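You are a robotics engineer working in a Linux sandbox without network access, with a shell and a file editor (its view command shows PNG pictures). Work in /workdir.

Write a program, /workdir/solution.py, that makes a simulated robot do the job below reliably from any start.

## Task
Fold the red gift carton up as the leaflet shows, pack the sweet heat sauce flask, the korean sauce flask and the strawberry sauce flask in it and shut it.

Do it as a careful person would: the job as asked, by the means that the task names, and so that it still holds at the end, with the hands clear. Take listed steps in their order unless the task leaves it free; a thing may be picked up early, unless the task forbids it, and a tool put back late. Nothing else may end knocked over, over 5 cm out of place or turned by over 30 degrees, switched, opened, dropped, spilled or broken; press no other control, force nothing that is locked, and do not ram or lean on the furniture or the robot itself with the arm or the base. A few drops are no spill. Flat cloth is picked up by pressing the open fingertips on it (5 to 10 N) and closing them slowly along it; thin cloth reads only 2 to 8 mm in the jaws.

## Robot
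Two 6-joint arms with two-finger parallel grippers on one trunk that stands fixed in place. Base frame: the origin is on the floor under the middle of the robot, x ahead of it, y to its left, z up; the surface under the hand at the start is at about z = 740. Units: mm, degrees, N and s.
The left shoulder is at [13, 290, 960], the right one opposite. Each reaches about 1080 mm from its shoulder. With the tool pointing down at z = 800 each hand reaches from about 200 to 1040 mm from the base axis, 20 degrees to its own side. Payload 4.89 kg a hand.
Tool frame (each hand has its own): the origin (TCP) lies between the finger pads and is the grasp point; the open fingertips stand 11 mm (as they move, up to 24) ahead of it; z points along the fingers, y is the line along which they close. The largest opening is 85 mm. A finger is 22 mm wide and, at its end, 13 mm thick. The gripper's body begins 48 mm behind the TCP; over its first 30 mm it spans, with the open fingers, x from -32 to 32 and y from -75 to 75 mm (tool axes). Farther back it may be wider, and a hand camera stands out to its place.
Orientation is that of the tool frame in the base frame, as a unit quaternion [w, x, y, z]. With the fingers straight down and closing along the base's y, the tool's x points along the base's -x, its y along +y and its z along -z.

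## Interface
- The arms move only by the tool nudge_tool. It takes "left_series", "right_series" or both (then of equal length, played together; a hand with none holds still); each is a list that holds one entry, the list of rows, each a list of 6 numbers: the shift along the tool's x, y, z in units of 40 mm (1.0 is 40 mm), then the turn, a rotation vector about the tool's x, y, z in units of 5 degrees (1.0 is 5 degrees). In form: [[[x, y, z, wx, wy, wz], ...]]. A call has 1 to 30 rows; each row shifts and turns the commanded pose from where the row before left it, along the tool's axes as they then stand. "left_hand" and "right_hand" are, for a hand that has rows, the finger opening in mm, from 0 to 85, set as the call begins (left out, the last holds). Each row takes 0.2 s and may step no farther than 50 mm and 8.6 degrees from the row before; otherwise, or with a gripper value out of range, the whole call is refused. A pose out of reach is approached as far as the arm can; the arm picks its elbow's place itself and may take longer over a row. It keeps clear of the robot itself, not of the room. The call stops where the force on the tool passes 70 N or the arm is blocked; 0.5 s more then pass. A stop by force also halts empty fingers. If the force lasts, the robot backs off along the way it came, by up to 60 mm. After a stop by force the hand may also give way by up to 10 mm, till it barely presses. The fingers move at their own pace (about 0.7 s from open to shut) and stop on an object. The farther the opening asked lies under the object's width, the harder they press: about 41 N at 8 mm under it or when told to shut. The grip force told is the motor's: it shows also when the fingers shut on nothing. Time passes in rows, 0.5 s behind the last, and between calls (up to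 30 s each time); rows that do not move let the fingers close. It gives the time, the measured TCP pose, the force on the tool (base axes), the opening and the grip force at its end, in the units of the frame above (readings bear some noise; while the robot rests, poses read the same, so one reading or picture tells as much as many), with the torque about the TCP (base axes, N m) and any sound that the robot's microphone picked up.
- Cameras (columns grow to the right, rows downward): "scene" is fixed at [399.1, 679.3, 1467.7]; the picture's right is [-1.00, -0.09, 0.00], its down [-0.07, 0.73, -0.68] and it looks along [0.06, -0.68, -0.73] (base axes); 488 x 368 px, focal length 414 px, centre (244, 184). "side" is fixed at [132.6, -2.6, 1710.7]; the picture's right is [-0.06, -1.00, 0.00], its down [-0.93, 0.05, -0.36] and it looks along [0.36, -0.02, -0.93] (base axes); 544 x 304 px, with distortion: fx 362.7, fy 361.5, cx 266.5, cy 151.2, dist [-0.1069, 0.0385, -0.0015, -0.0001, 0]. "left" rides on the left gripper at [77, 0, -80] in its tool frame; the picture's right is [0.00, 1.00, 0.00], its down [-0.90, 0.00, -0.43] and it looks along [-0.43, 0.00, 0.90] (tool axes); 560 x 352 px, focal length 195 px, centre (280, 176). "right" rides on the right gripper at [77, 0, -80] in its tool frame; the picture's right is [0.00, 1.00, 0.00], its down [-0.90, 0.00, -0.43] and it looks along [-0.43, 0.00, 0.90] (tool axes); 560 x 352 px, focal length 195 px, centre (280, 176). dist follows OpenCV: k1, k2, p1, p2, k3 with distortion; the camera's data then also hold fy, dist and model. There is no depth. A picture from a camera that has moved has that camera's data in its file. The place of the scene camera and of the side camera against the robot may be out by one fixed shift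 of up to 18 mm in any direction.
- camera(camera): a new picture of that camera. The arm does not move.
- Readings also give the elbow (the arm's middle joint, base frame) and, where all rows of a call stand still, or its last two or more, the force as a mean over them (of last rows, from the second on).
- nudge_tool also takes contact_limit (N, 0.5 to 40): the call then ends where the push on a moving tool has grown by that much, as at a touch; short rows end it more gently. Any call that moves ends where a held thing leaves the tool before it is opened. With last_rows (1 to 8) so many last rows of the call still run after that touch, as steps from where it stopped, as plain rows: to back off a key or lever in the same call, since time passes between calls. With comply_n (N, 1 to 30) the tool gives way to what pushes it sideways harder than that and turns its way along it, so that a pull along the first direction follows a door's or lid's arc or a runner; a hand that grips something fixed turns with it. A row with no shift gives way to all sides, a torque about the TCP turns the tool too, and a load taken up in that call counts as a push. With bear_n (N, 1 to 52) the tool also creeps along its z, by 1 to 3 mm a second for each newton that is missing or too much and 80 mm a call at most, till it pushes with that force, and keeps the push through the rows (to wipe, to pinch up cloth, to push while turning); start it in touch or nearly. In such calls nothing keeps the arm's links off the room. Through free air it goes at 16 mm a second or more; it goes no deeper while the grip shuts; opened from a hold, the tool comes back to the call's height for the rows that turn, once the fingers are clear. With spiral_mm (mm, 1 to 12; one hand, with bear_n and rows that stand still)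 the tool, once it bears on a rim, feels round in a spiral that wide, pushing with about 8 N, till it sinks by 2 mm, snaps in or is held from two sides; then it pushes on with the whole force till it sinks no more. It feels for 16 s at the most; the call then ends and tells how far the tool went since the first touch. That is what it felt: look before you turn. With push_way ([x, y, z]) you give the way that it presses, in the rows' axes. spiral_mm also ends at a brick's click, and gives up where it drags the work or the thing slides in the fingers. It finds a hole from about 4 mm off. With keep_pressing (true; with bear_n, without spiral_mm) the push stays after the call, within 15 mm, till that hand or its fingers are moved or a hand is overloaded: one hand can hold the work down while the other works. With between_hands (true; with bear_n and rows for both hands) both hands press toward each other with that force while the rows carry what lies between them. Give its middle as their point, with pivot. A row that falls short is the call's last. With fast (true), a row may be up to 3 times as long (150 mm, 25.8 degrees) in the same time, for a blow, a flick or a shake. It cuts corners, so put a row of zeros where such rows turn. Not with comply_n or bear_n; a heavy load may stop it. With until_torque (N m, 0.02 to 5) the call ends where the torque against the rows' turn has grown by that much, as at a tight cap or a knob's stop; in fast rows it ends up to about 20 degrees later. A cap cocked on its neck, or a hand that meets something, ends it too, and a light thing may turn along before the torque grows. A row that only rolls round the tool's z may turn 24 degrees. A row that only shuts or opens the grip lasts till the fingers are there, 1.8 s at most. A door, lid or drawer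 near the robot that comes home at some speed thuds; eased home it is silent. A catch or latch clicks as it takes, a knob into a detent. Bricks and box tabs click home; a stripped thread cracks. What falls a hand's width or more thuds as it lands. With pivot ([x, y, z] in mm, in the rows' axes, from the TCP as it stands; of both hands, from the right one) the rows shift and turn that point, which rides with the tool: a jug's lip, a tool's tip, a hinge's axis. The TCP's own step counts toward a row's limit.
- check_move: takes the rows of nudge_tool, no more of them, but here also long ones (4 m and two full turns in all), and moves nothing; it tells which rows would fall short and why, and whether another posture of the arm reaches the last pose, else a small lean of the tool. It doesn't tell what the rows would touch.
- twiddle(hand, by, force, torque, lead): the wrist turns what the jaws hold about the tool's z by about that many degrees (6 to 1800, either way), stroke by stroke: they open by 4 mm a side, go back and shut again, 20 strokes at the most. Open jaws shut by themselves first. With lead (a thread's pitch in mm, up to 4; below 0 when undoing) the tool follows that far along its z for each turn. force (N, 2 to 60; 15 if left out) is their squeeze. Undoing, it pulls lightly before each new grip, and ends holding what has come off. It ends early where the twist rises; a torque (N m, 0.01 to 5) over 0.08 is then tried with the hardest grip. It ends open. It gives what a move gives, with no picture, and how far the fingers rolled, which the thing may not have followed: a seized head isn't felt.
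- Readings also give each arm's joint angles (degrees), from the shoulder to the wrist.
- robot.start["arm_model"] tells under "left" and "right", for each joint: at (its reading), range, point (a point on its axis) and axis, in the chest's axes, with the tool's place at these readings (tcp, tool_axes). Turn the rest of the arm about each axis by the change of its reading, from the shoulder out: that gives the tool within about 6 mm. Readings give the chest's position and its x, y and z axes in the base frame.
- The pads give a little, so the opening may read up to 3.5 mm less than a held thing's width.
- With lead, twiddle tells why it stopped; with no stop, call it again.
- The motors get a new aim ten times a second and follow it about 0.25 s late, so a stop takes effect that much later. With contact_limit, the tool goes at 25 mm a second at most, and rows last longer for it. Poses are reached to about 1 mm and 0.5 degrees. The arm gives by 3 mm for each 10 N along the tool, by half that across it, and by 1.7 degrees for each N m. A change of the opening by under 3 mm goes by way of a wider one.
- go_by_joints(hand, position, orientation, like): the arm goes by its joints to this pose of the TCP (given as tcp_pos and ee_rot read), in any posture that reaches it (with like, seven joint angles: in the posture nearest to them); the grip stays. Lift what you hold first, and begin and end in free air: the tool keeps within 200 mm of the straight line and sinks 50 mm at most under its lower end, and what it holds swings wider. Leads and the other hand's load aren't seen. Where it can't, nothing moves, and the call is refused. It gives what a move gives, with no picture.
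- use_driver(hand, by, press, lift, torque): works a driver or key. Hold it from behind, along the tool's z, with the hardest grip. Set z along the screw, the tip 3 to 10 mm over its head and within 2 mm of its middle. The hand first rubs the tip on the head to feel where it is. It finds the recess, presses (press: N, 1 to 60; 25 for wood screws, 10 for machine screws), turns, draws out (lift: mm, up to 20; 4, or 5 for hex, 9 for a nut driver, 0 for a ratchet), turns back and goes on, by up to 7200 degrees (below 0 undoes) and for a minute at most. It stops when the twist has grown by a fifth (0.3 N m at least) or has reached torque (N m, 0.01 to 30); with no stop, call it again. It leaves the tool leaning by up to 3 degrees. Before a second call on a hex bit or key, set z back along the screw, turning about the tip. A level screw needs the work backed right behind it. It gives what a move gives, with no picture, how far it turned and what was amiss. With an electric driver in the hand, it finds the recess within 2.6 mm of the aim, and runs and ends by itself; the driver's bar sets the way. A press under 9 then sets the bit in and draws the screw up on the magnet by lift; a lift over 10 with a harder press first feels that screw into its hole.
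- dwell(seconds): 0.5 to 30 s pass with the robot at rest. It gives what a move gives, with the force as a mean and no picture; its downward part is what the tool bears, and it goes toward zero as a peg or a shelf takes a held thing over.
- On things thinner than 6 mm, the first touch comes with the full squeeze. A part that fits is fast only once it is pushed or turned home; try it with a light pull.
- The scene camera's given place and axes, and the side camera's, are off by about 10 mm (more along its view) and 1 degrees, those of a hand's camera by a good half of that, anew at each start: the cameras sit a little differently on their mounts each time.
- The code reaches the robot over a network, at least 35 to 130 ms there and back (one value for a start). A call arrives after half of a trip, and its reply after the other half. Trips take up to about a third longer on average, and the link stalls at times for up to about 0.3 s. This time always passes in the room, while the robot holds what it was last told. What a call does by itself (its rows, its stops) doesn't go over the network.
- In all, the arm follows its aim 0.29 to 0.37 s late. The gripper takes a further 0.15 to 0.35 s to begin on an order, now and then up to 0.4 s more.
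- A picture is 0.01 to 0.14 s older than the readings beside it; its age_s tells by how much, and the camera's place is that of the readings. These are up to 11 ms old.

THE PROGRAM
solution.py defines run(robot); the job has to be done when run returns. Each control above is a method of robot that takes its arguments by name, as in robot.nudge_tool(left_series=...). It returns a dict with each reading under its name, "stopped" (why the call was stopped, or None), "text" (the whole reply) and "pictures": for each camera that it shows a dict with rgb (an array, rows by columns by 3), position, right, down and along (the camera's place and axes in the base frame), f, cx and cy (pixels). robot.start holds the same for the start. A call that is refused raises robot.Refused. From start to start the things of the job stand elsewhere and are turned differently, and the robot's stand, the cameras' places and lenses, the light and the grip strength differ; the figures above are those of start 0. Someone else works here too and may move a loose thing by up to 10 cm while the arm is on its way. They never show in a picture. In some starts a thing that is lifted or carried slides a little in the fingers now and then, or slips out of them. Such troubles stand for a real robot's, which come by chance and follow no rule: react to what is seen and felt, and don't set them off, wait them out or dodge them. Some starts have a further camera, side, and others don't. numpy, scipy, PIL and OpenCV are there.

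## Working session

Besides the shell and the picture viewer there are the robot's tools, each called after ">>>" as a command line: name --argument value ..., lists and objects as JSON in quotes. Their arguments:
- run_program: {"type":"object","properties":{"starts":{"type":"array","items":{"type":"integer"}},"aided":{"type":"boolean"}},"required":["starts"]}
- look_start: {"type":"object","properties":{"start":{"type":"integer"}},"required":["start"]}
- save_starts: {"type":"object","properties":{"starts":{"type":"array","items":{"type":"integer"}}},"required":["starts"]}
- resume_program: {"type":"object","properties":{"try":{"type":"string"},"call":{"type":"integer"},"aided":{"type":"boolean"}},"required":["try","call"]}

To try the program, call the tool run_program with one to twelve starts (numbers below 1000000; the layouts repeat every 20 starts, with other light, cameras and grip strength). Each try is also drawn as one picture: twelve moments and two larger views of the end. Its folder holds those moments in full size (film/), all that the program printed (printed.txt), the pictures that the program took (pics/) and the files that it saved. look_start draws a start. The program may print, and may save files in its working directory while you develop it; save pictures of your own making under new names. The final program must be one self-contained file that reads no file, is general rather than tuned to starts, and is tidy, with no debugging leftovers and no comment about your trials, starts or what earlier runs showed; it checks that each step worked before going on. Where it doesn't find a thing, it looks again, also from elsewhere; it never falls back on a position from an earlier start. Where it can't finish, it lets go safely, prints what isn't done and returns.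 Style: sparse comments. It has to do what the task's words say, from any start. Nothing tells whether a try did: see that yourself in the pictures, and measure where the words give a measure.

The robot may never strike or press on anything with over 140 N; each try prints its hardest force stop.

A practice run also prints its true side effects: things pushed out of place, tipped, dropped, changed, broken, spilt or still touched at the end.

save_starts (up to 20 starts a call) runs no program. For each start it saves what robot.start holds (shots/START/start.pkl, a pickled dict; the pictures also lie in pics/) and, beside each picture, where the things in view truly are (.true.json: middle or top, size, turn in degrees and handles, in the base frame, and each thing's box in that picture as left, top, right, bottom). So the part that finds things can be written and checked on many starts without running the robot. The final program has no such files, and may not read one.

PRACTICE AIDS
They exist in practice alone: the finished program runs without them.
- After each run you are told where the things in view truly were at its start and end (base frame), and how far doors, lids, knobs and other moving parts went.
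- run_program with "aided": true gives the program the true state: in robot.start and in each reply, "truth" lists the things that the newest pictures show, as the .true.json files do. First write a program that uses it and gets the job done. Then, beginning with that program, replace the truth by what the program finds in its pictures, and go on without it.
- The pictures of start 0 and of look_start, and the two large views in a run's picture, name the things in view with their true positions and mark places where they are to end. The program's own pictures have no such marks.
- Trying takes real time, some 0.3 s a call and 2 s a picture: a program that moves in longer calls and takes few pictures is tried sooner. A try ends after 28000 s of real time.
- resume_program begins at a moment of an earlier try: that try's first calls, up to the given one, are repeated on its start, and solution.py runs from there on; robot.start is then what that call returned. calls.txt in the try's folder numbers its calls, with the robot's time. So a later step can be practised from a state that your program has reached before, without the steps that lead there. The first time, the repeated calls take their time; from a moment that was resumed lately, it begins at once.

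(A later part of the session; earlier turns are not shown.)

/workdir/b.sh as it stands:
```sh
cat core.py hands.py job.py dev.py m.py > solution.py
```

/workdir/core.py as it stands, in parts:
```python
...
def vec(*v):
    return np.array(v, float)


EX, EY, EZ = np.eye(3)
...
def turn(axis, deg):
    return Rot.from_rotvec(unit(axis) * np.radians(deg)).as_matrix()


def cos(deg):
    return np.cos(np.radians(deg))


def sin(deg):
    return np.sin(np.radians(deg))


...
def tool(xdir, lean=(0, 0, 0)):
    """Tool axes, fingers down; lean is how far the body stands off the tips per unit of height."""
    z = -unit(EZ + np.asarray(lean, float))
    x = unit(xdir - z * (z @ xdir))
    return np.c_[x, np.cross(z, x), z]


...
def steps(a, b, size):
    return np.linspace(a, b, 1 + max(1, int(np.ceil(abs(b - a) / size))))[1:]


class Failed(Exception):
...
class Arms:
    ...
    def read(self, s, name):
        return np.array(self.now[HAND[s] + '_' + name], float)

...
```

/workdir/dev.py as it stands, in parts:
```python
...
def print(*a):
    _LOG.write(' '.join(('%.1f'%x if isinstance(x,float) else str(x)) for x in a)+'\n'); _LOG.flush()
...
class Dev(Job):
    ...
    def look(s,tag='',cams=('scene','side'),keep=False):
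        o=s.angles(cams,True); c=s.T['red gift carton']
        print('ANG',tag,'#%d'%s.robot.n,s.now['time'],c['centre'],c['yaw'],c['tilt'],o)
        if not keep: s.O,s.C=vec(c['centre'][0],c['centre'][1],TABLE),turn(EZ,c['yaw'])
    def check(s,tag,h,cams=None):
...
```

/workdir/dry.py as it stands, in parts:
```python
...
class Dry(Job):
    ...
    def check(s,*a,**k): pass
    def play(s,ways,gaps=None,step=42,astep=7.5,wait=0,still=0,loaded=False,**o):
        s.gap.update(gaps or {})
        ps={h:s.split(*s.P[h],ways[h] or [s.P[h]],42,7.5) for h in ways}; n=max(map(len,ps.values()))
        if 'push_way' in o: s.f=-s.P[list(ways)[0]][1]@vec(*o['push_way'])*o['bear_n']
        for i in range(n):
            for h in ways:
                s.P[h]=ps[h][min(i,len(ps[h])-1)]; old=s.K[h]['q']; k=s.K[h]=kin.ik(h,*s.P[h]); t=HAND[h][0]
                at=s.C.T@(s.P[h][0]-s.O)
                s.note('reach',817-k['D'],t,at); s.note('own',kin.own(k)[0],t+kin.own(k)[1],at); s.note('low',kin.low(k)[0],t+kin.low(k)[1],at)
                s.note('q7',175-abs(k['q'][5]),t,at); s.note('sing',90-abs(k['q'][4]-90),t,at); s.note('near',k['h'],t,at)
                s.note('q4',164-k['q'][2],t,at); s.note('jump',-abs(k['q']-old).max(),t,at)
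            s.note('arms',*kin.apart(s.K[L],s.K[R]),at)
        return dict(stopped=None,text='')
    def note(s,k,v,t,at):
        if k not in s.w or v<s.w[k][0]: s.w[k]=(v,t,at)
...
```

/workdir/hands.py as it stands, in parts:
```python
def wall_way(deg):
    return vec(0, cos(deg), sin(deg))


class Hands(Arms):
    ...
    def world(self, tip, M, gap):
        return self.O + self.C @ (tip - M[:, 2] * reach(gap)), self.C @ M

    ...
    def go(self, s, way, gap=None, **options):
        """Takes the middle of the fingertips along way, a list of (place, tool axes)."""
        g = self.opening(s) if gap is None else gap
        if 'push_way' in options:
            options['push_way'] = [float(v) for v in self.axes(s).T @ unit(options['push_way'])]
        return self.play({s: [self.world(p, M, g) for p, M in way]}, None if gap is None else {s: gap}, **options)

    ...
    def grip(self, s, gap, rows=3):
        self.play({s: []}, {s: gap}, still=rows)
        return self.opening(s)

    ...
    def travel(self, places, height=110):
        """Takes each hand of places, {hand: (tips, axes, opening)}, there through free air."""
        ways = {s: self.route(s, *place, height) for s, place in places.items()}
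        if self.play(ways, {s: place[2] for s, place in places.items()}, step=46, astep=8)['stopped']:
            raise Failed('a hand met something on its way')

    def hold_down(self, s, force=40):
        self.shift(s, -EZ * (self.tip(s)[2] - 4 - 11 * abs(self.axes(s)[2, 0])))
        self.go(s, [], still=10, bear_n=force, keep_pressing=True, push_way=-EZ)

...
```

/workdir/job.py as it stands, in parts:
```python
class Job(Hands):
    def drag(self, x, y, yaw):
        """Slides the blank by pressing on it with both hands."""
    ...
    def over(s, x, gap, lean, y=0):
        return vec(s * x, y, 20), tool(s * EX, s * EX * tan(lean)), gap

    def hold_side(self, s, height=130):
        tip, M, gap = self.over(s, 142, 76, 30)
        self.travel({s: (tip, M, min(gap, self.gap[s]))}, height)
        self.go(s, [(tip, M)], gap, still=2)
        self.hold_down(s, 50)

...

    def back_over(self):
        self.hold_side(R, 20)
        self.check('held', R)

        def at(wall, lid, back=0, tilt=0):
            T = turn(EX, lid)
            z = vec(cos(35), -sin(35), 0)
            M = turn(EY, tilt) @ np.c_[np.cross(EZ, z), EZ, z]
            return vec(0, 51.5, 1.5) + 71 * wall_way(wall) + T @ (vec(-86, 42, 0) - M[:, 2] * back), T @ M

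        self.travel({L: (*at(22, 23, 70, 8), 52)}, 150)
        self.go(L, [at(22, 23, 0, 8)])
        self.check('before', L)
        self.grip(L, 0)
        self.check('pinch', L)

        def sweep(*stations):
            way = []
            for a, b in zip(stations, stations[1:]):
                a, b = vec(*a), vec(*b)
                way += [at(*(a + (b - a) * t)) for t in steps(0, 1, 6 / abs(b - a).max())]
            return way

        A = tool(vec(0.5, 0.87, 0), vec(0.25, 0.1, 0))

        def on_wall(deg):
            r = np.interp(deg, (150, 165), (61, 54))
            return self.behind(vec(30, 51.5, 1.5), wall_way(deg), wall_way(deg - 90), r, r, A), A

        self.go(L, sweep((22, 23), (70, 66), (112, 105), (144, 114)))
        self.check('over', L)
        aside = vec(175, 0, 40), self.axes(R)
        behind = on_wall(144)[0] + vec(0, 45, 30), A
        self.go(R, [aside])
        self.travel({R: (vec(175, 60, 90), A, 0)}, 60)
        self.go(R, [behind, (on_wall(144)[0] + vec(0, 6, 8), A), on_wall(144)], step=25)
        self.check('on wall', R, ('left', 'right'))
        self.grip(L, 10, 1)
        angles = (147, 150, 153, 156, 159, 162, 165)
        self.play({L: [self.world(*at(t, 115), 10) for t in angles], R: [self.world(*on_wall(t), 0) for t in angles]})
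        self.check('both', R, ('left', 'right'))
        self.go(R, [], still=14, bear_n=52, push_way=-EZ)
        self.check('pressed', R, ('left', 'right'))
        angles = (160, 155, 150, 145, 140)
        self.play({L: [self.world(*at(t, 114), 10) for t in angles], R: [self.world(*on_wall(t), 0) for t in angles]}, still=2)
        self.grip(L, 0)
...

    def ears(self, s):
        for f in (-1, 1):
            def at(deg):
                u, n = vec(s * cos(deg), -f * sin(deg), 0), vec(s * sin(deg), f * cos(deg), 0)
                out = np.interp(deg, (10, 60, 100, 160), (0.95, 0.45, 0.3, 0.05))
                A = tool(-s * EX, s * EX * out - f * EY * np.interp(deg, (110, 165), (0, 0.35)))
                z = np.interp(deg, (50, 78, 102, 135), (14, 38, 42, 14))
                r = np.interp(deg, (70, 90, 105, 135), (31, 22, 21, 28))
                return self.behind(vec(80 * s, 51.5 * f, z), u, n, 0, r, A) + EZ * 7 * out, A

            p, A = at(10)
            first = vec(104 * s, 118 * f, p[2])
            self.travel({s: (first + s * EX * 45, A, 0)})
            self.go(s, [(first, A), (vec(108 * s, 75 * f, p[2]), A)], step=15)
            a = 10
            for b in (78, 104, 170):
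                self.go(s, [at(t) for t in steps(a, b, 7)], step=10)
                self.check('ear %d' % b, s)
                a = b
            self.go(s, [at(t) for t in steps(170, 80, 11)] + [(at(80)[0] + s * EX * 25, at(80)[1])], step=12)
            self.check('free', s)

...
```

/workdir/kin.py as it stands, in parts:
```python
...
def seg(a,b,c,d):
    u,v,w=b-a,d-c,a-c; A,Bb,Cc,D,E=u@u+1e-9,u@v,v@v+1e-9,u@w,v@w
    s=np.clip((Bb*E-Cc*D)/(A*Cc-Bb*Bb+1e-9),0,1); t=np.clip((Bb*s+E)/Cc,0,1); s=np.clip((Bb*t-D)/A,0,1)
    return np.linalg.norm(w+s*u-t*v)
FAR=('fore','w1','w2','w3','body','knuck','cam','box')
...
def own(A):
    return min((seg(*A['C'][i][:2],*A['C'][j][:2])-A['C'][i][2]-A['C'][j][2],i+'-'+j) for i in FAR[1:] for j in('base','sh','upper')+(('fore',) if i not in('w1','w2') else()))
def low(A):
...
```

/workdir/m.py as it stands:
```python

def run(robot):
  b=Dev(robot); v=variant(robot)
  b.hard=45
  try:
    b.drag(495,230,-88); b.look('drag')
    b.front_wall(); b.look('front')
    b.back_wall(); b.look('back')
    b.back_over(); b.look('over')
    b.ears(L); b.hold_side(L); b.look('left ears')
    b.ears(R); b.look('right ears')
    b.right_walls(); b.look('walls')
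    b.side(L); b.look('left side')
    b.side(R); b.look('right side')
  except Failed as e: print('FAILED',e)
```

View /workdir/v/a.png

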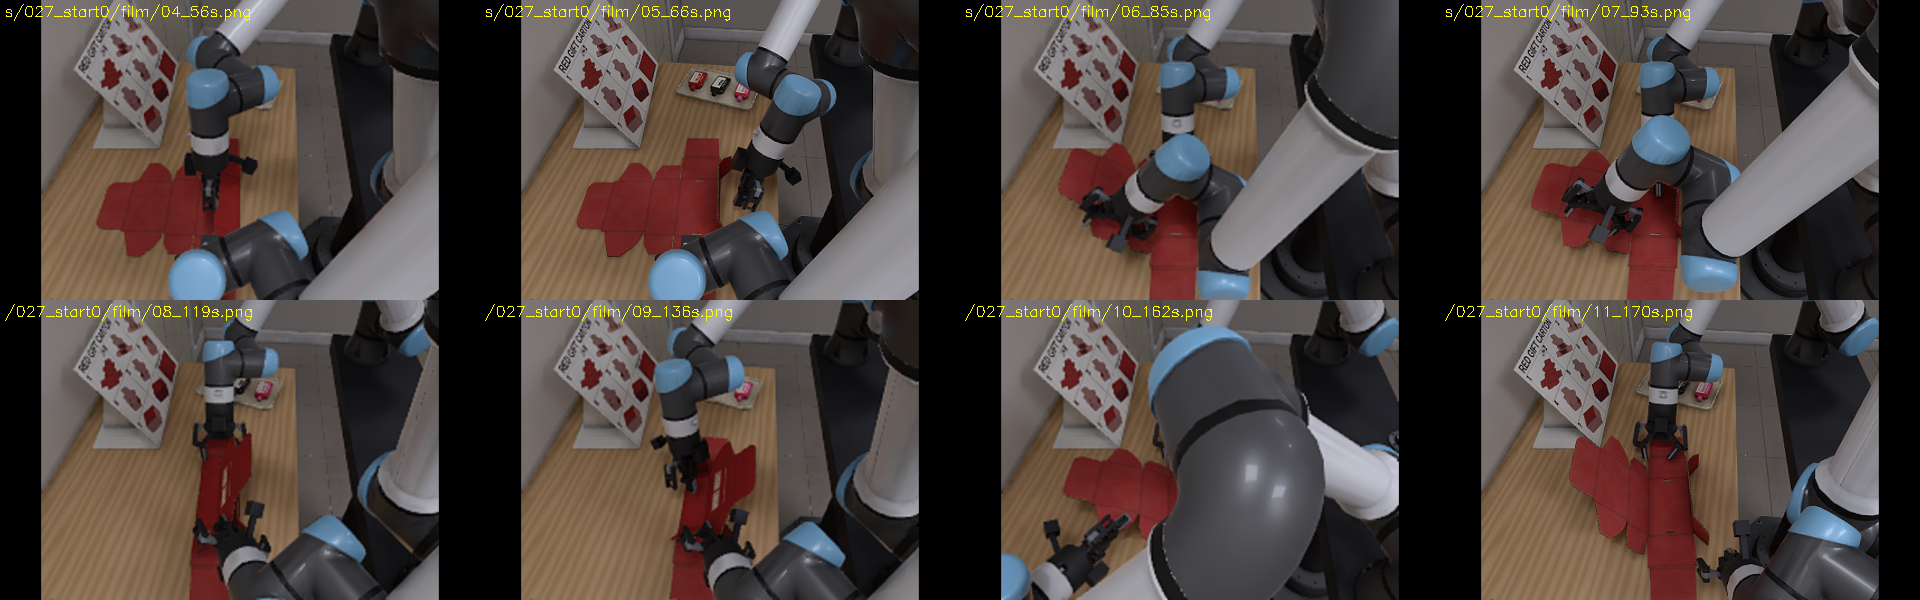

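```bash
cd /workdir
python3 - <<'E'
import sys; sys.path.insert(0,'/workdir')
from dry import *
for P in [(470,211,-81),(480,214,-83),(475,215,-84),(496,215,-84),(489,209,-87)]:
    b=Dry(*P); s=L;f=-1
    A=tool(-s*EX,s*EX*0.95)
    for tip in (vec(-149,-118,20),vec(-149,-118,130)):
        p,M=b.world(tip,A,0); k=kin.ik(L,p,M)
        print(P,p.round(),'q',k['q'].round(),'h',round(k['h']),'D',round(k['D']),kin.own(k),'w1',k['C']['w1'][0].round(),k['C']['w1'][1].round(), 'elb',k['C']['elbow'][1].round())
E
tail -3 runs/027_start0/calls.txt; ls runs/027_start0/film
```

```text
(470, 211, -81) [328. 356. 777.] q [-53.   4. 159. 130.  60.  37.] h 262 D 150 (np.float64(39.988111485686346), 'w2-upper') w1 [ 134.  543. 1008.] [ 246.  458. 1008.] elb [ 196.  356. 1384.]
(470, 211, -81) [328. 356. 887.] q [-53. -24. 150.  92.  60.  37.] h 262 D 213 (np.float64(38.82539566546316), 'knuck-sh') w1 [ 134.  543. 1118.] [ 246.  458. 1118.] elb [  71.  191. 1347.]
(480, 214, -83) [343. 364. 777.] q [-50.   7. 156. 130.  60.  38.] h 284 D 175 (np.float64(62.179189954882474), 'w2-upper') w1 [ 156.  559. 1008.] [ 263.  469. 1008.] elb [ 206.  365. 1382.]
(480, 214, -83) [343. 364. 887.] q [-50. -19. 148.  95.  60.  38.] h 284 D 230 (np.float64(63.69895370331494), 'knuck-sh') w1 [ 156.  559. 1118.] [ 263.  469. 1118.] elb [  84.  219. 1361.]
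(475, 215, -84) [340. 367. 777.] q [-51.   7. 155. 128.  61.  36.] h 286 D 178 (np.float64(64.96715219414497), 'w2-upper') w1 [ 156.  562. 1009.] [ 265.  473. 1009.] elb [ 206.  366. 1382.]
(475, 215, -84) [340. 367. 887.] q [-51. -19. 147.  95.  61.  36.] h 286 D 233 (np.float64(63.368270997950646), 'knuck-sh') w1 [ 156.  562. 1119.] [ 265.  473. 1119.] elb [  88.  222. 1362.]
(496, 215, -84) [361. 367. 777.] q [-47.   9. 153. 130.  59.  40.] h 306 D 196 (np.float64(76.59958938298715), 'w3-fore') w1 [ 178.  571. 1006.] [ 281.  476. 1006.] elb [ 216.  372. 1379.]
(496, 215, -84) [361. 367. 887.] q [-47. -15. 145.  99.  59.  40.] h 306 D 247 (np.float64(76.59958938298718), 'w3-fore') w1 [ 178.  571. 1116.] [ 281.  476. 1116.] elb [  96.  242. 1371.]
(489, 209, -87) [362. 368. 777.] q [-46.  10. 151. 128.  60.  38.] h 315 D 208 (np.float64(76.83159362838606), 'w3-fore') w1 [ 190.  576. 1007.] [ 291.  479. 1007.] elb [ 218.  372. 1378.]
(489, 209, -87) [362. 368. 887.] q [-46. -13. 144.  98.  60.  38.] h 315 D 257 (np.float64(76.83159362838606), 'w3-fore') w1 [ 190.  576. 1117.] [ 291.  479. 1117.] elb [ 101.  251. 1374.]
101 167.7 s camera
102 167.8 s camera
103 170.4 s nudge_tool
00_0s.png
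01_6s.png
02_21s.png
03_34s.png
04_56s.png
05_66s.png
06_85s.png
07_93s.png
08_119s.png
09_136s.png
10_162s.png
11_170s.png
```

View /workdir/runs/027_start0/film.png

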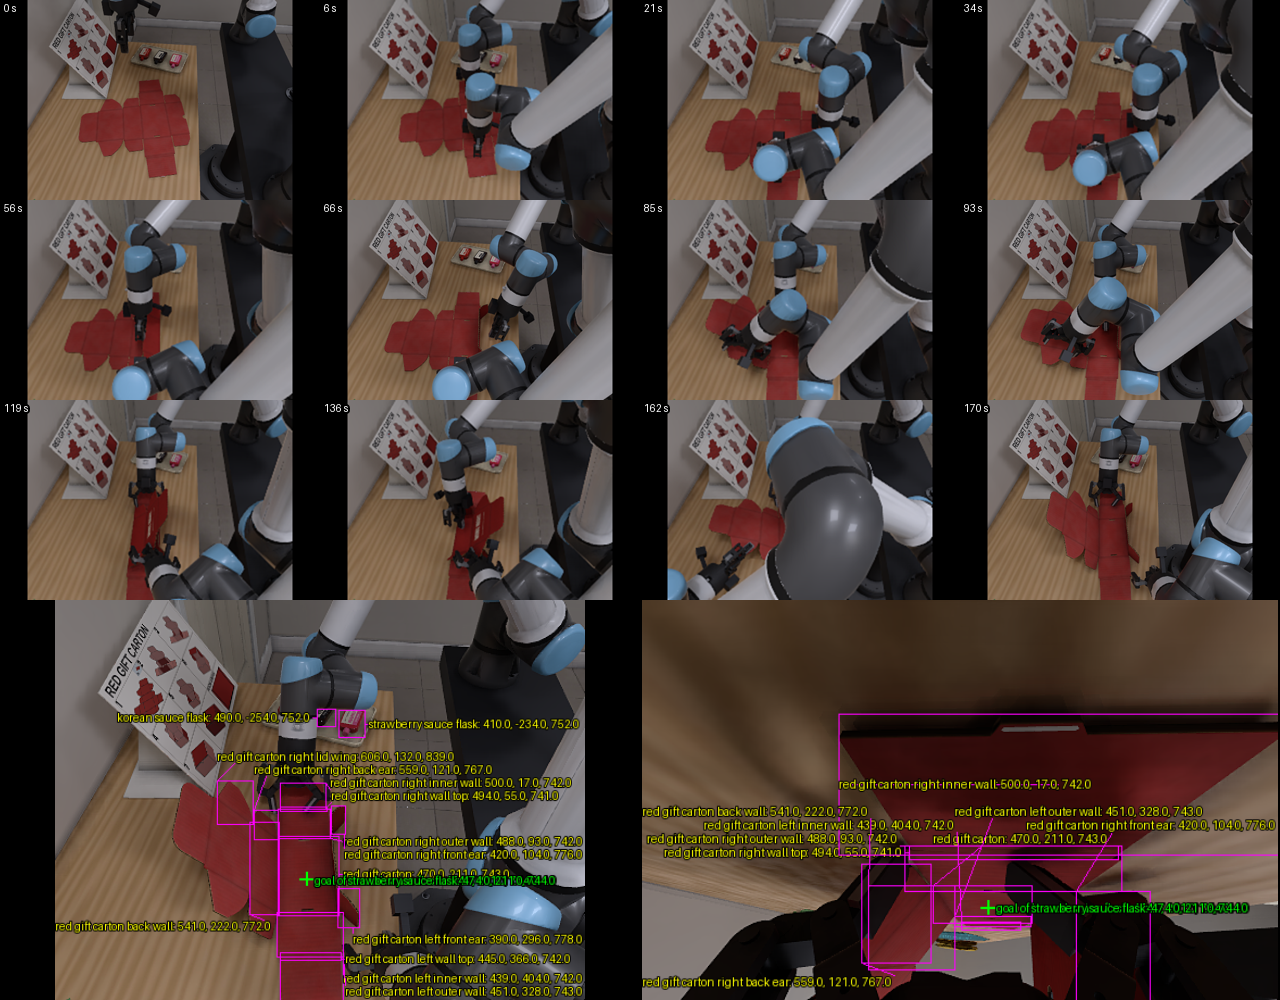

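```bash
cd /workdir && python3 - <<'E'
j=open('job.py').read()
j=j.replace("self.over(s, 142, 76, 30)","self.over(s, 141, 64, 30)").replace("self.hold_down(s, 50)","self.hold_down(s, 48)")
a=j.index("    def back_over"); b=j.index("    def ears")
j=j[:a]+'''    def back_over(self):
        self.hold_side(R, 20)
        self.check('held', R)

        def at(wall, lid, x, d, aim, back=0, tilt=0):
            T = turn(EX, lid)
            z = vec(cos(aim), -sin(aim), 0)
            M = turn(EY, tilt) @ np.c_[np.cross(EZ, z), EZ, z]
            return vec(0, 51.5, 1.5) + 71 * wall_way(wall) + T @ (vec(x, d, 0) - M[:, 2] * back), T @ M

        def sweep(hold, *stations):
            way = []
            for a, b in zip(stations, stations[1:]):
                a, b = vec(*a), vec(*b)
                way += [at(*(a + (b - a) * t), *hold) for t in steps(0, 1, 6 / abs(b - a).max())]
            return way

        wing, flap = (-86, 42, 35), (-10, 92, 90)
        self.travel({L: (*at(22, 23, *wing, 70, 8), 52)}, 150)
        self.go(L, [at(22, 23, *wing, 0, 8)])
        self.grip(L, 0)
        self.check('pinch', L)
        self.go(L, sweep(wing, (22, 23), (70, 66), (126, 120), (68, 68)))
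        self.check('up', L)
        self.go(L, [at(68, 68, -86, 48, 35)], 50, still=2)
        self.go(L, [at(68, 68, *hold) for hold in ((-72, 105, 35), (-50, 130, 65), (-10, 125, 90), flap)])
        self.check('around', L)
        self.grip(L, 0)
        self.go(L, sweep(flap, (68, 68), (110, 98), (140, 82), (153, 84)))
        self.check('153', L, ('left', 'right'))
        self.go(L, [], still=16, bear_n=self.hard)
        self.check('pressed', L, ('left', 'right'))
        self.go(L, sweep(flap, (160, 84), (135, 58), (89, 48)))
        self.check('back', L)
        self.go(L, [at(89, 48, *flap, 12)], 50, still=2)
        self.go(L, [at(89, 48, -70, 125, 70), at(89, 48, -130, 125, 60)])

'''+j[b:]
open('job.py','w').write(j)
d=open('dry.py').read().replace("own=40","own=72")
open('dry.py','w').write(d)
m=open('m.py').read().replace("b.drag(495,230,-88)","b.drag(510,230,-88)")
open('m.py','w').write(m)
E
./b.sh; python3 dry.py 'front_wall();back_wall();back_over();ears(L);hold_side(L);ears(R);right_walls();side(L);side(R)' '[(505,213,-87),(560,130,-80),(500,370,-80),(600,330,-85)]'
```

```text
(505, 213, -87)
  front_wall 
  back_wall( own 48 lw3-fore@-109,96,116
  back_over( own 71 lw3-fore@-105,-18,107  low 12 lknuck@-102,165,51
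  ears(L)    
  hold_side( 
  ears(R)    
  right_wall own 67 rw3-fore@88,62,41  low 23 rbox@88,75,41  sing 23 r@182,88,79
  side(L)    own 69 rw3-fore@182,78,114  sing 23 r@182,78,114
  side(R)    
(560, 130, -80)
  front_wall 
  back_wall( own 59 lw3-fore@-109,96,116
  back_over( own 68 lw3-fore@-105,-18,107  low 12 lknuck@-102,165,51
  ears(L)    
  hold_side( 
  ears(R)    
  right_wall own 69 rw3-fore@88,88,41  low 23 rbox@88,88,41  sing 22 r@88,88,41
  side(L)    own 69 rw3-fore@182,77,114  sing 23 r@182,77,114
  side(R)    
(500, 370, -80)
  front_wall 
  back_wall( own 41 lw3-fore@-109,96,116
  back_over( low 12 lknuck@-102,165,51
  ears(L)    
  hold_side( 
  ears(R)    
  right_wall own 70 rw3-fore@182,87,149  low 18 rw2@88,62,41
  side(L)    own 70 rw3-fore@182,77,114
  side(R)    
(600, 330, -85)
  front_wall reach 4 r@-29,11,61
  back_wall( own 48 lw3-fore@-109,96,116
  back_over( reach -17 l@-159,199,169  own 71 lw3-fore@-105,-18,107  low 12 lknuck@-102,165,51
  ears(L)    
  hold_side( 
  ears(R)    reach 11 r@61,-24,37
  right_wall own 70 rw3-fore@182,88,114  low 19 rw2@88,62,41
  side(L)    own 70 rw3-fore@182,78,114
  side(R)    
```

```bash
cd /workdir && python3 - <<'E'
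k=open('kin.py').read()
k=k.replace("for j in('base','sh','upper')+(('fore',) if i not in('w1','w2') else()))","for j in('base','sh','upper'))\ndef wrist(A):\n    return min((seg(*A['C'][i][:2],*A['C']['fore'][:2])-A['C'][i][2]-38,i+'-fore') for i in FAR[3:])")
open('kin.py','w').write(k)
d=open('dry.py').read().replace("s.note('q7'","s.note('wrist',kin.wrist(k)[0],t+kin.wrist(k)[1],at); s.note('q7'").replace("own=72","own=72,wrist=45").replace("low=25","low=10").replace("sing=25","sing=18")
open('dry.py','w').write(d)
v=open('dev.py').read()
v=v.replace("        if not keep: s.O,s.C","        if tag not in('start','drag') and np.linalg.norm(vec(*c['centre'])[:2]-s.O[:2])>25: raise Failed('moved')\n        if not keep: s.O,s.C")
open('dev.py','w').write(v)
E
./b.sh; python3 dry.py 'front_wall();back_wall();back_over();ears(L);hold_side(L);ears(R);right_walls();side(L);side(R)' '[(505,213,-87)]'
```

```text
(505, 213, -87)
  front_wall 
  back_wall( 
  back_over( 
  ears(L)    
  hold_side( 
  ears(R)    
  right_wall 
  side(L)    
  side(R)    
```

>>> run_program --starts '[0,20,60]' --aided true

```text
start 0: the program ran to its end; ended at 145 s after 83 calls; force stops 0; side effects: gift box right side is still touched; gift box right inner is still touched; picture: runs/028_start0/film.png
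truly, at the start (base frame, mm): red gift carton middle [472.0, 132.0, 741.0], turned -77.0 degrees; sweet heat sauce flask middle [569.0, -274.0, 752.0], turned 79.0 degrees; red gift carton inside top [476.0, 133.0, 743.0], turned -77.0 degrees; korean sauce flask middle [490.0, -254.0, 752.0], turned 72.0 degrees; strawberry sauce flask middle [410.0, -234.0, 752.0], turned 78.0 degrees; gift carton leaflet middle [803.0, -158.0, 873.0], turned -85.0 degrees; red gift carton right back ear middle [578.0, 52.0, 741.0], turned to 0.0 degrees (shut 90.0, open 0.0); red gift carton back wall middle [557.0, 152.0, 741.0], turned to -0.0 degrees (shut 90.0, open 0.0); red gift carton right outer wall middle [499.0, 16.0, 741.0], turned to 0.0 degrees (shut 90.0, open 0.0); red gift carton right lid wing middle [661.0, 76.0, 741.0], turned to 0.0 degrees (shut 90.0, open 0.0); red gift carton lid middle [640.0, 171.0, 741.0], turned to -0.0 degrees (shut 90.0, open 0.0); cream flask tray middle [489.0, -257.0, 747.0], turned 76.0 degrees; red gift carton right wall top middle [507.0, -21.0, 741.0], turned to -0.0 degrees (shut 90.0, open 0.0); red gift carton left back ear middle [532.0, 252.0, 741.0], turned to 0.0 degrees (shut 90.0, open 0.0); red gift carton right inner wall middle [516.0, -58.0, 741.0], turned to -0.0 degrees (shut 90.0, open 0.0); red gift carton right front ear middle [412.0, 13.0, 741.0], turned to -0.0 degrees (shut 90.0, open 0.0)
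truly, at the end (base frame, mm): red gift carton middle [587.0, 219.0, 742.0], turned -114.0 degrees; red gift carton inside top [590.0, 218.0, 743.0], turned -114.0 degrees; korean sauce flask middle [490.0, -254.0, 752.0], turned 72.0 degrees; strawberry sauce flask middle [410.0, -234.0, 752.0], turned 78.0 degrees; red gift carton right wall top middle [523.0, 75.0, 741.0], turned to 1.3 degrees (shut 90.0, open 0.0); red gift carton right inner wall middle [508.0, 40.0, 741.0], turned to -1.1 degrees (shut 90.0, open 0.0); red gift carton right outer wall middle [539.0, 110.0, 741.0], turned to -0.2 degrees (shut 90.0, open 0.0); red gift carton right back ear middle [610.0, 101.0, 774.0], turned to -33.6 degrees (shut 90.0, open 0.0); red gift carton right front ear middle [489.0, 156.0, 776.0], turned to -40.9 degrees (shut 90.0, open 0.0); red gift carton right lid wing middle [638.0, 90.0, 843.0], turned to 1.3 degrees (shut 90.0, open 0.0); red gift carton left lid wing middle [716.0, 270.0, 843.0], turned to 1.3 degrees (shut 90.0, open 0.0); red gift carton left front ear middle [566.0, 334.0, 776.0], turned to -40.6 degrees (shut 90.0, open 0.0); red gift carton back wall middle [638.0, 197.0, 777.0], turned to 82.9 degrees (shut 90.0, open 0.0); red gift carton front wall middle [541.0, 239.0, 777.0], turned to 93.1 degrees (shut 90.0, open 0.0); red gift carton left back ear middle [689.0, 283.0, 774.0], turned to -34.5 degrees (shut 90.0, open 0.0); red gift carton left wall top middle [650.0, 364.0, 742.0], turned to 0.6 degrees (shut 90.0, open 0.0)
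truly, parts that move: red gift carton right back ear turns from 90 (shut) to 0 (open) degrees: 0 at the start, -64.5 to 1.1 on the way, -33.6 at the end; red gift carton back wall turns from 90 (shut) to 0 (open) degrees: -0 at the start, -0 to 159.9 on the way, 82.9 at the end; red gift carton right outer wall turns from 90 (shut) to 0 (open) degrees: 0 at the start, -1.3 to 21 on the way, -0.2 at the end; red gift carton right lid wing turns from 90 (shut) to 0 (open) degrees: 0 at the start, -22.5 to 15.5 on the way, 1.3 at the end; red gift carton lid turns from 90 (shut) to 0 (open) degrees: -0 at the start, -99.5 to 19.6 on the way, -44.1 at the end; red gift carton right wall top turns from 90 (shut) to 0 (open) degrees: -0 at the start, -0 to 18.7 on the way, 1.3 at the end; red gift carton left back ear turns from 90 (shut) to 0 (open) degrees: 0 at the start, -64.5 to 1.2 on the way, -34.5 at the end; red gift carton right inner wall turns from 90 (shut) to 0 (open) degrees: -0 at the start, -1.1 to -0 on the way, -1.1 at the end

start 20: the program ran to its end; ended at 193 s after 110 calls; force stops 0; side effects: table is still touched; gift box right side is still touched; gift box left roll is still touched; gift box left inner is still touched; picture: runs/028_start20/film.png
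truly, at the start (base frame, mm): red gift carton middle [472.0, 133.0, 741.0], turned -77.0 degrees; sweet heat sauce flask middle [569.0, -274.0, 752.0], turned 79.0 degrees; red gift carton inside top [475.0, 133.0, 743.0], turned -77.0 degrees; korean sauce flask middle [490.0, -254.0, 752.0], turned 72.0 degrees; strawberry sauce flask middle [410.0, -233.0, 752.0], turned 78.0 degrees; gift carton leaflet middle [803.0, -158.0, 873.0], turned -85.0 degrees; red gift carton lid middle [640.0, 172.0, 741.0], turned to -0.0 degrees (shut 90.0, open 0.0); red gift carton right lid wing middle [661.0, 76.0, 741.0], turned to 0.0 degrees (shut 90.0, open 0.0); red gift carton back wall middle [556.0, 152.0, 741.0], turned to -0.0 degrees (shut 90.0, open 0.0); red gift carton tuck flap middle [719.0, 190.0, 741.0], turned to -0.0 degrees (shut 90.0, open 0.0); red gift carton right back ear middle [578.0, 52.0, 741.0], turned to 0.0 degrees (shut 90.0, open 0.0); red gift carton left lid wing middle [617.0, 267.0, 741.0], turned to 0.0 degrees (shut 90.0, open 0.0); red gift carton left back ear middle [532.0, 252.0, 741.0], turned to 0.0 degrees (shut 90.0, open 0.0); cream flask tray middle [489.0, -256.0, 747.0], turned 76.0 degrees; red gift carton right outer wall middle [499.0, 17.0, 741.0], turned to 0.0 degrees (shut 90.0, open 0.0); red gift carton right wall top middle [507.0, -21.0, 741.0], turned to -0.0 degrees (shut 90.0, open 0.0)
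truly, at the end (base frame, mm): red gift carton middle [489.0, 203.0, 742.0], turned -77.0 degrees; red gift carton inside top [493.0, 204.0, 743.0], turned -77.0 degrees; korean sauce flask middle [490.0, -254.0, 752.0], turned 72.0 degrees; strawberry sauce flask middle [410.0, -233.0, 752.0], turned 78.0 degrees; red gift carton right wall top middle [526.0, 50.0, 741.0], turned to 3.0 degrees (shut 90.0, open 0.0); red gift carton right outer wall middle [517.0, 88.0, 741.0], turned to -0.2 degrees (shut 90.0, open 0.0); red gift carton left wall top middle [452.0, 357.0, 741.0], turned to -0.9 degrees (shut 90.0, open 0.0); red gift carton right inner wall middle [534.0, 13.0, 743.0], turned to -0.1 degrees (shut 90.0, open 0.0); red gift carton left outer wall middle [461.0, 319.0, 742.0], turned to -0.0 degrees (shut 90.0, open 0.0); red gift carton left back ear middle [548.0, 323.0, 742.0], turned to 0.7 degrees (shut 90.0, open 0.0); red gift carton left inner wall middle [444.0, 394.0, 742.0], turned to 1.2 degrees (shut 90.0, open 0.0); red gift carton right front ear middle [448.0, 94.0, 776.0], turned to -41.0 degrees (shut 90.0, open 0.0); red gift carton right back ear middle [596.0, 123.0, 742.0], turned to 1.4 degrees (shut 90.0, open 0.0); red gift carton left front ear middle [436.0, 288.0, 775.0], turned to 51.0 degrees (shut 90.0, open 0.0); red gift carton left lid wing middle [633.0, 339.0, 742.0], turned to -0.0 degrees (shut 90.0, open 0.0); red gift carton front wall middle [440.0, 192.0, 777.0], turned to 92.4 degrees (shut 90.0, open 0.0)
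truly, parts that move: red gift carton lid turns from 90 (shut) to 0 (open) degrees: -0 at the start, -0.1 to 0.6 on the way, -0 at the end; red gift carton right lid wing turns from 90 (shut) to 0 (open) degrees: 0 at the start, 0 to 1.9 on the way, 1.3 at the end; red gift carton back wall turns from 90 (shut) to 0 (open) degrees: -0 at the start, -0.2 to 0.2 on the way, 0 at the end; red gift carton tuck flap turns from 90 (shut) to 0 (open) degrees: -0 at the start, -0 to -0 on the way, 0 at the end; red gift carton right back ear turns from 90 (shut) to 0 (open) degrees: 0 at the start, 0 to 2.5 on the way, 1.4 at the end; red gift carton left lid wing turns from 90 (shut) to 0 (open) degrees: 0 at the start, -0.5 to 0.7 on the way, -0 at the end; red gift carton left back ear turns from 90 (shut) to 0 (open) degrees: 0 at the start, 0 to 0.8 on the way, 0.7 at the end; red gift carton right outer wall turns from 90 (shut) to 0 (open) degrees: 0 at the start, -0.2 to 2.5 on the way, -0.2 at the end

start 60: the program ran to its end; ended at 330 s after 202 calls; force stops 0; side effects: none; picture: runs/028_start60/film.png
truly, at the start (base frame, mm): red gift carton middle [472.0, 133.0, 741.0], turned -77.0 degrees; sweet heat sauce flask middle [569.0, -274.0, 752.0], turned 79.0 degrees; red gift carton inside top [475.0, 133.0, 743.0], turned -77.0 degrees; korean sauce flask middle [490.0, -254.0, 752.0], turned 72.0 degrees; strawberry sauce flask middle [410.0, -233.0, 752.0], turned 78.0 degrees; red gift carton tuck flap middle [719.0, 190.0, 741.0], turned to -0.0 degrees (shut 90.0, open 0.0); red gift carton lid middle [640.0, 172.0, 741.0], turned to -0.0 degrees (shut 90.0, open 0.0); red gift carton left lid wing middle [617.0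, 267.0, 741.0], turned to 0.0 degrees (shut 90.0, open 0.0); red gift carton right lid wing middle [661.0, 76.0, 741.0], turned to 0.0 degrees (shut 90.0, open 0.0); red gift carton back wall middle [556.0, 152.0, 741.0], turned to -0.0 degrees (shut 90.0, open 0.0); red gift carton left back ear middle [532.0, 252.0, 741.0], turned to 0.0 degrees (shut 90.0, open 0.0); red gift carton right back ear middle [578.0, 52.0, 741.0], turned to 0.0 degrees (shut 90.0, open 0.0); gift carton leaflet middle [803.0, -158.0, 873.0], turned -85.0 degrees; red gift carton left outer wall middle [445.0, 248.0, 741.0], turned to 0.0 degrees (shut 90.0, open 0.0); cream flask tray middle [489.0, -256.0, 747.0], turned 76.0 degrees; red gift carton right outer wall middle [499.0, 17.0, 741.0], turned to 0.0 degrees (shut 90.0, open 0.0)
truly, at the end (base frame, mm): red gift carton middle [505.0, 178.0, 767.0], turned -78.0 degrees; sweet heat sauce flask middle [580.0, -254.0, 752.0], turned 80.0 degrees; korean sauce flask middle [490.0, -253.0, 752.0], turned 72.0 degrees; strawberry sauce flask middle [410.0, -233.0, 752.0], turned 78.0 degrees; red gift carton left front ear middle [446.0, 269.0, 827.0], turned to -22.6 degrees (shut 90.0, open 0.0); red gift carton right front ear middle [512.0, 88.0, 814.0], turned to 64.7 degrees (shut 90.0, open 0.0); red gift carton left outer wall middle [480.0, 294.0, 767.0], turned to 0.0 degrees (shut 90.0, open 0.0); red gift carton left wall top middle [472.0, 332.0, 768.0], turned to 3.3 degrees (shut 90.0, open 0.0); red gift carton front wall middle [476.0, 172.0, 824.0], turned to 86.2 degrees (shut 90.0, open 0.0); red gift carton left inner wall middle [474.0, 366.0, 784.0], turned to 29.6 degrees (shut 90.0, open 0.0); red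 gift carton right outer wall middle [529.0, 62.0, 767.0], turned to 0.0 degrees (shut 90.0, open 0.0); red gift carton left back ear middle [560.0, 295.0, 743.0], turned to 2.9 degrees (shut 90.0, open 0.0); red gift carton right wall top middle [538.0, 24.0, 767.0], turned to 0.6 degrees (shut 90.0, open 0.0); red gift carton right back ear middle [600.0, 111.0, 764.0], turned to 76.1 degrees (shut 90.0, open 0.0); red gift carton right inner wall middle [546.0, -13.0, 768.0], turned to -0.1 degrees (shut 90.0, open 0.0); red gift carton back wall middle [583.0, 195.0, 742.0], turned to 29.5 degrees (shut 90.0, open 0.0)
truly, parts that move: red gift carton tuck flap turns from 90 (shut) to 0 (open) degrees: -0 at the start, -0 to -0 on the way, -0 at the end; red gift carton lid turns from 90 (shut) to 0 (open) degrees: -0 at the start, -1.4 to 7.8 on the way, -0.2 at the end; red gift carton left lid wing turns from 90 (shut) to 0 (open) degrees: 0 at the start, -0.8 to 10.8 on the way, 0.5 at the end; red gift carton right lid wing turns from 90 (shut) to 0 (open) degrees: 0 at the start, 0 to 0 on the way, 0 at the end; red gift carton back wall turns from 90 (shut) to 0 (open) degrees: -0 at the start, -0 to 75.1 on the way, 29.5 at the end; red gift carton left back ear turns from 90 (shut) to 0 (open) degrees: 0 at the start, -1.1 to 14.3 on the way, 2.9 at the end; red gift carton right back ear turns from 90 (shut) to 0 (open) degrees: 0 at the start, 0 to 148 on the way, 76.1 at the end; red gift carton left outer wall turns from 90 (shut) to 0 (open) degrees: 0 at the start, -4.6 to 3.6 on the way, 0 at the end
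```

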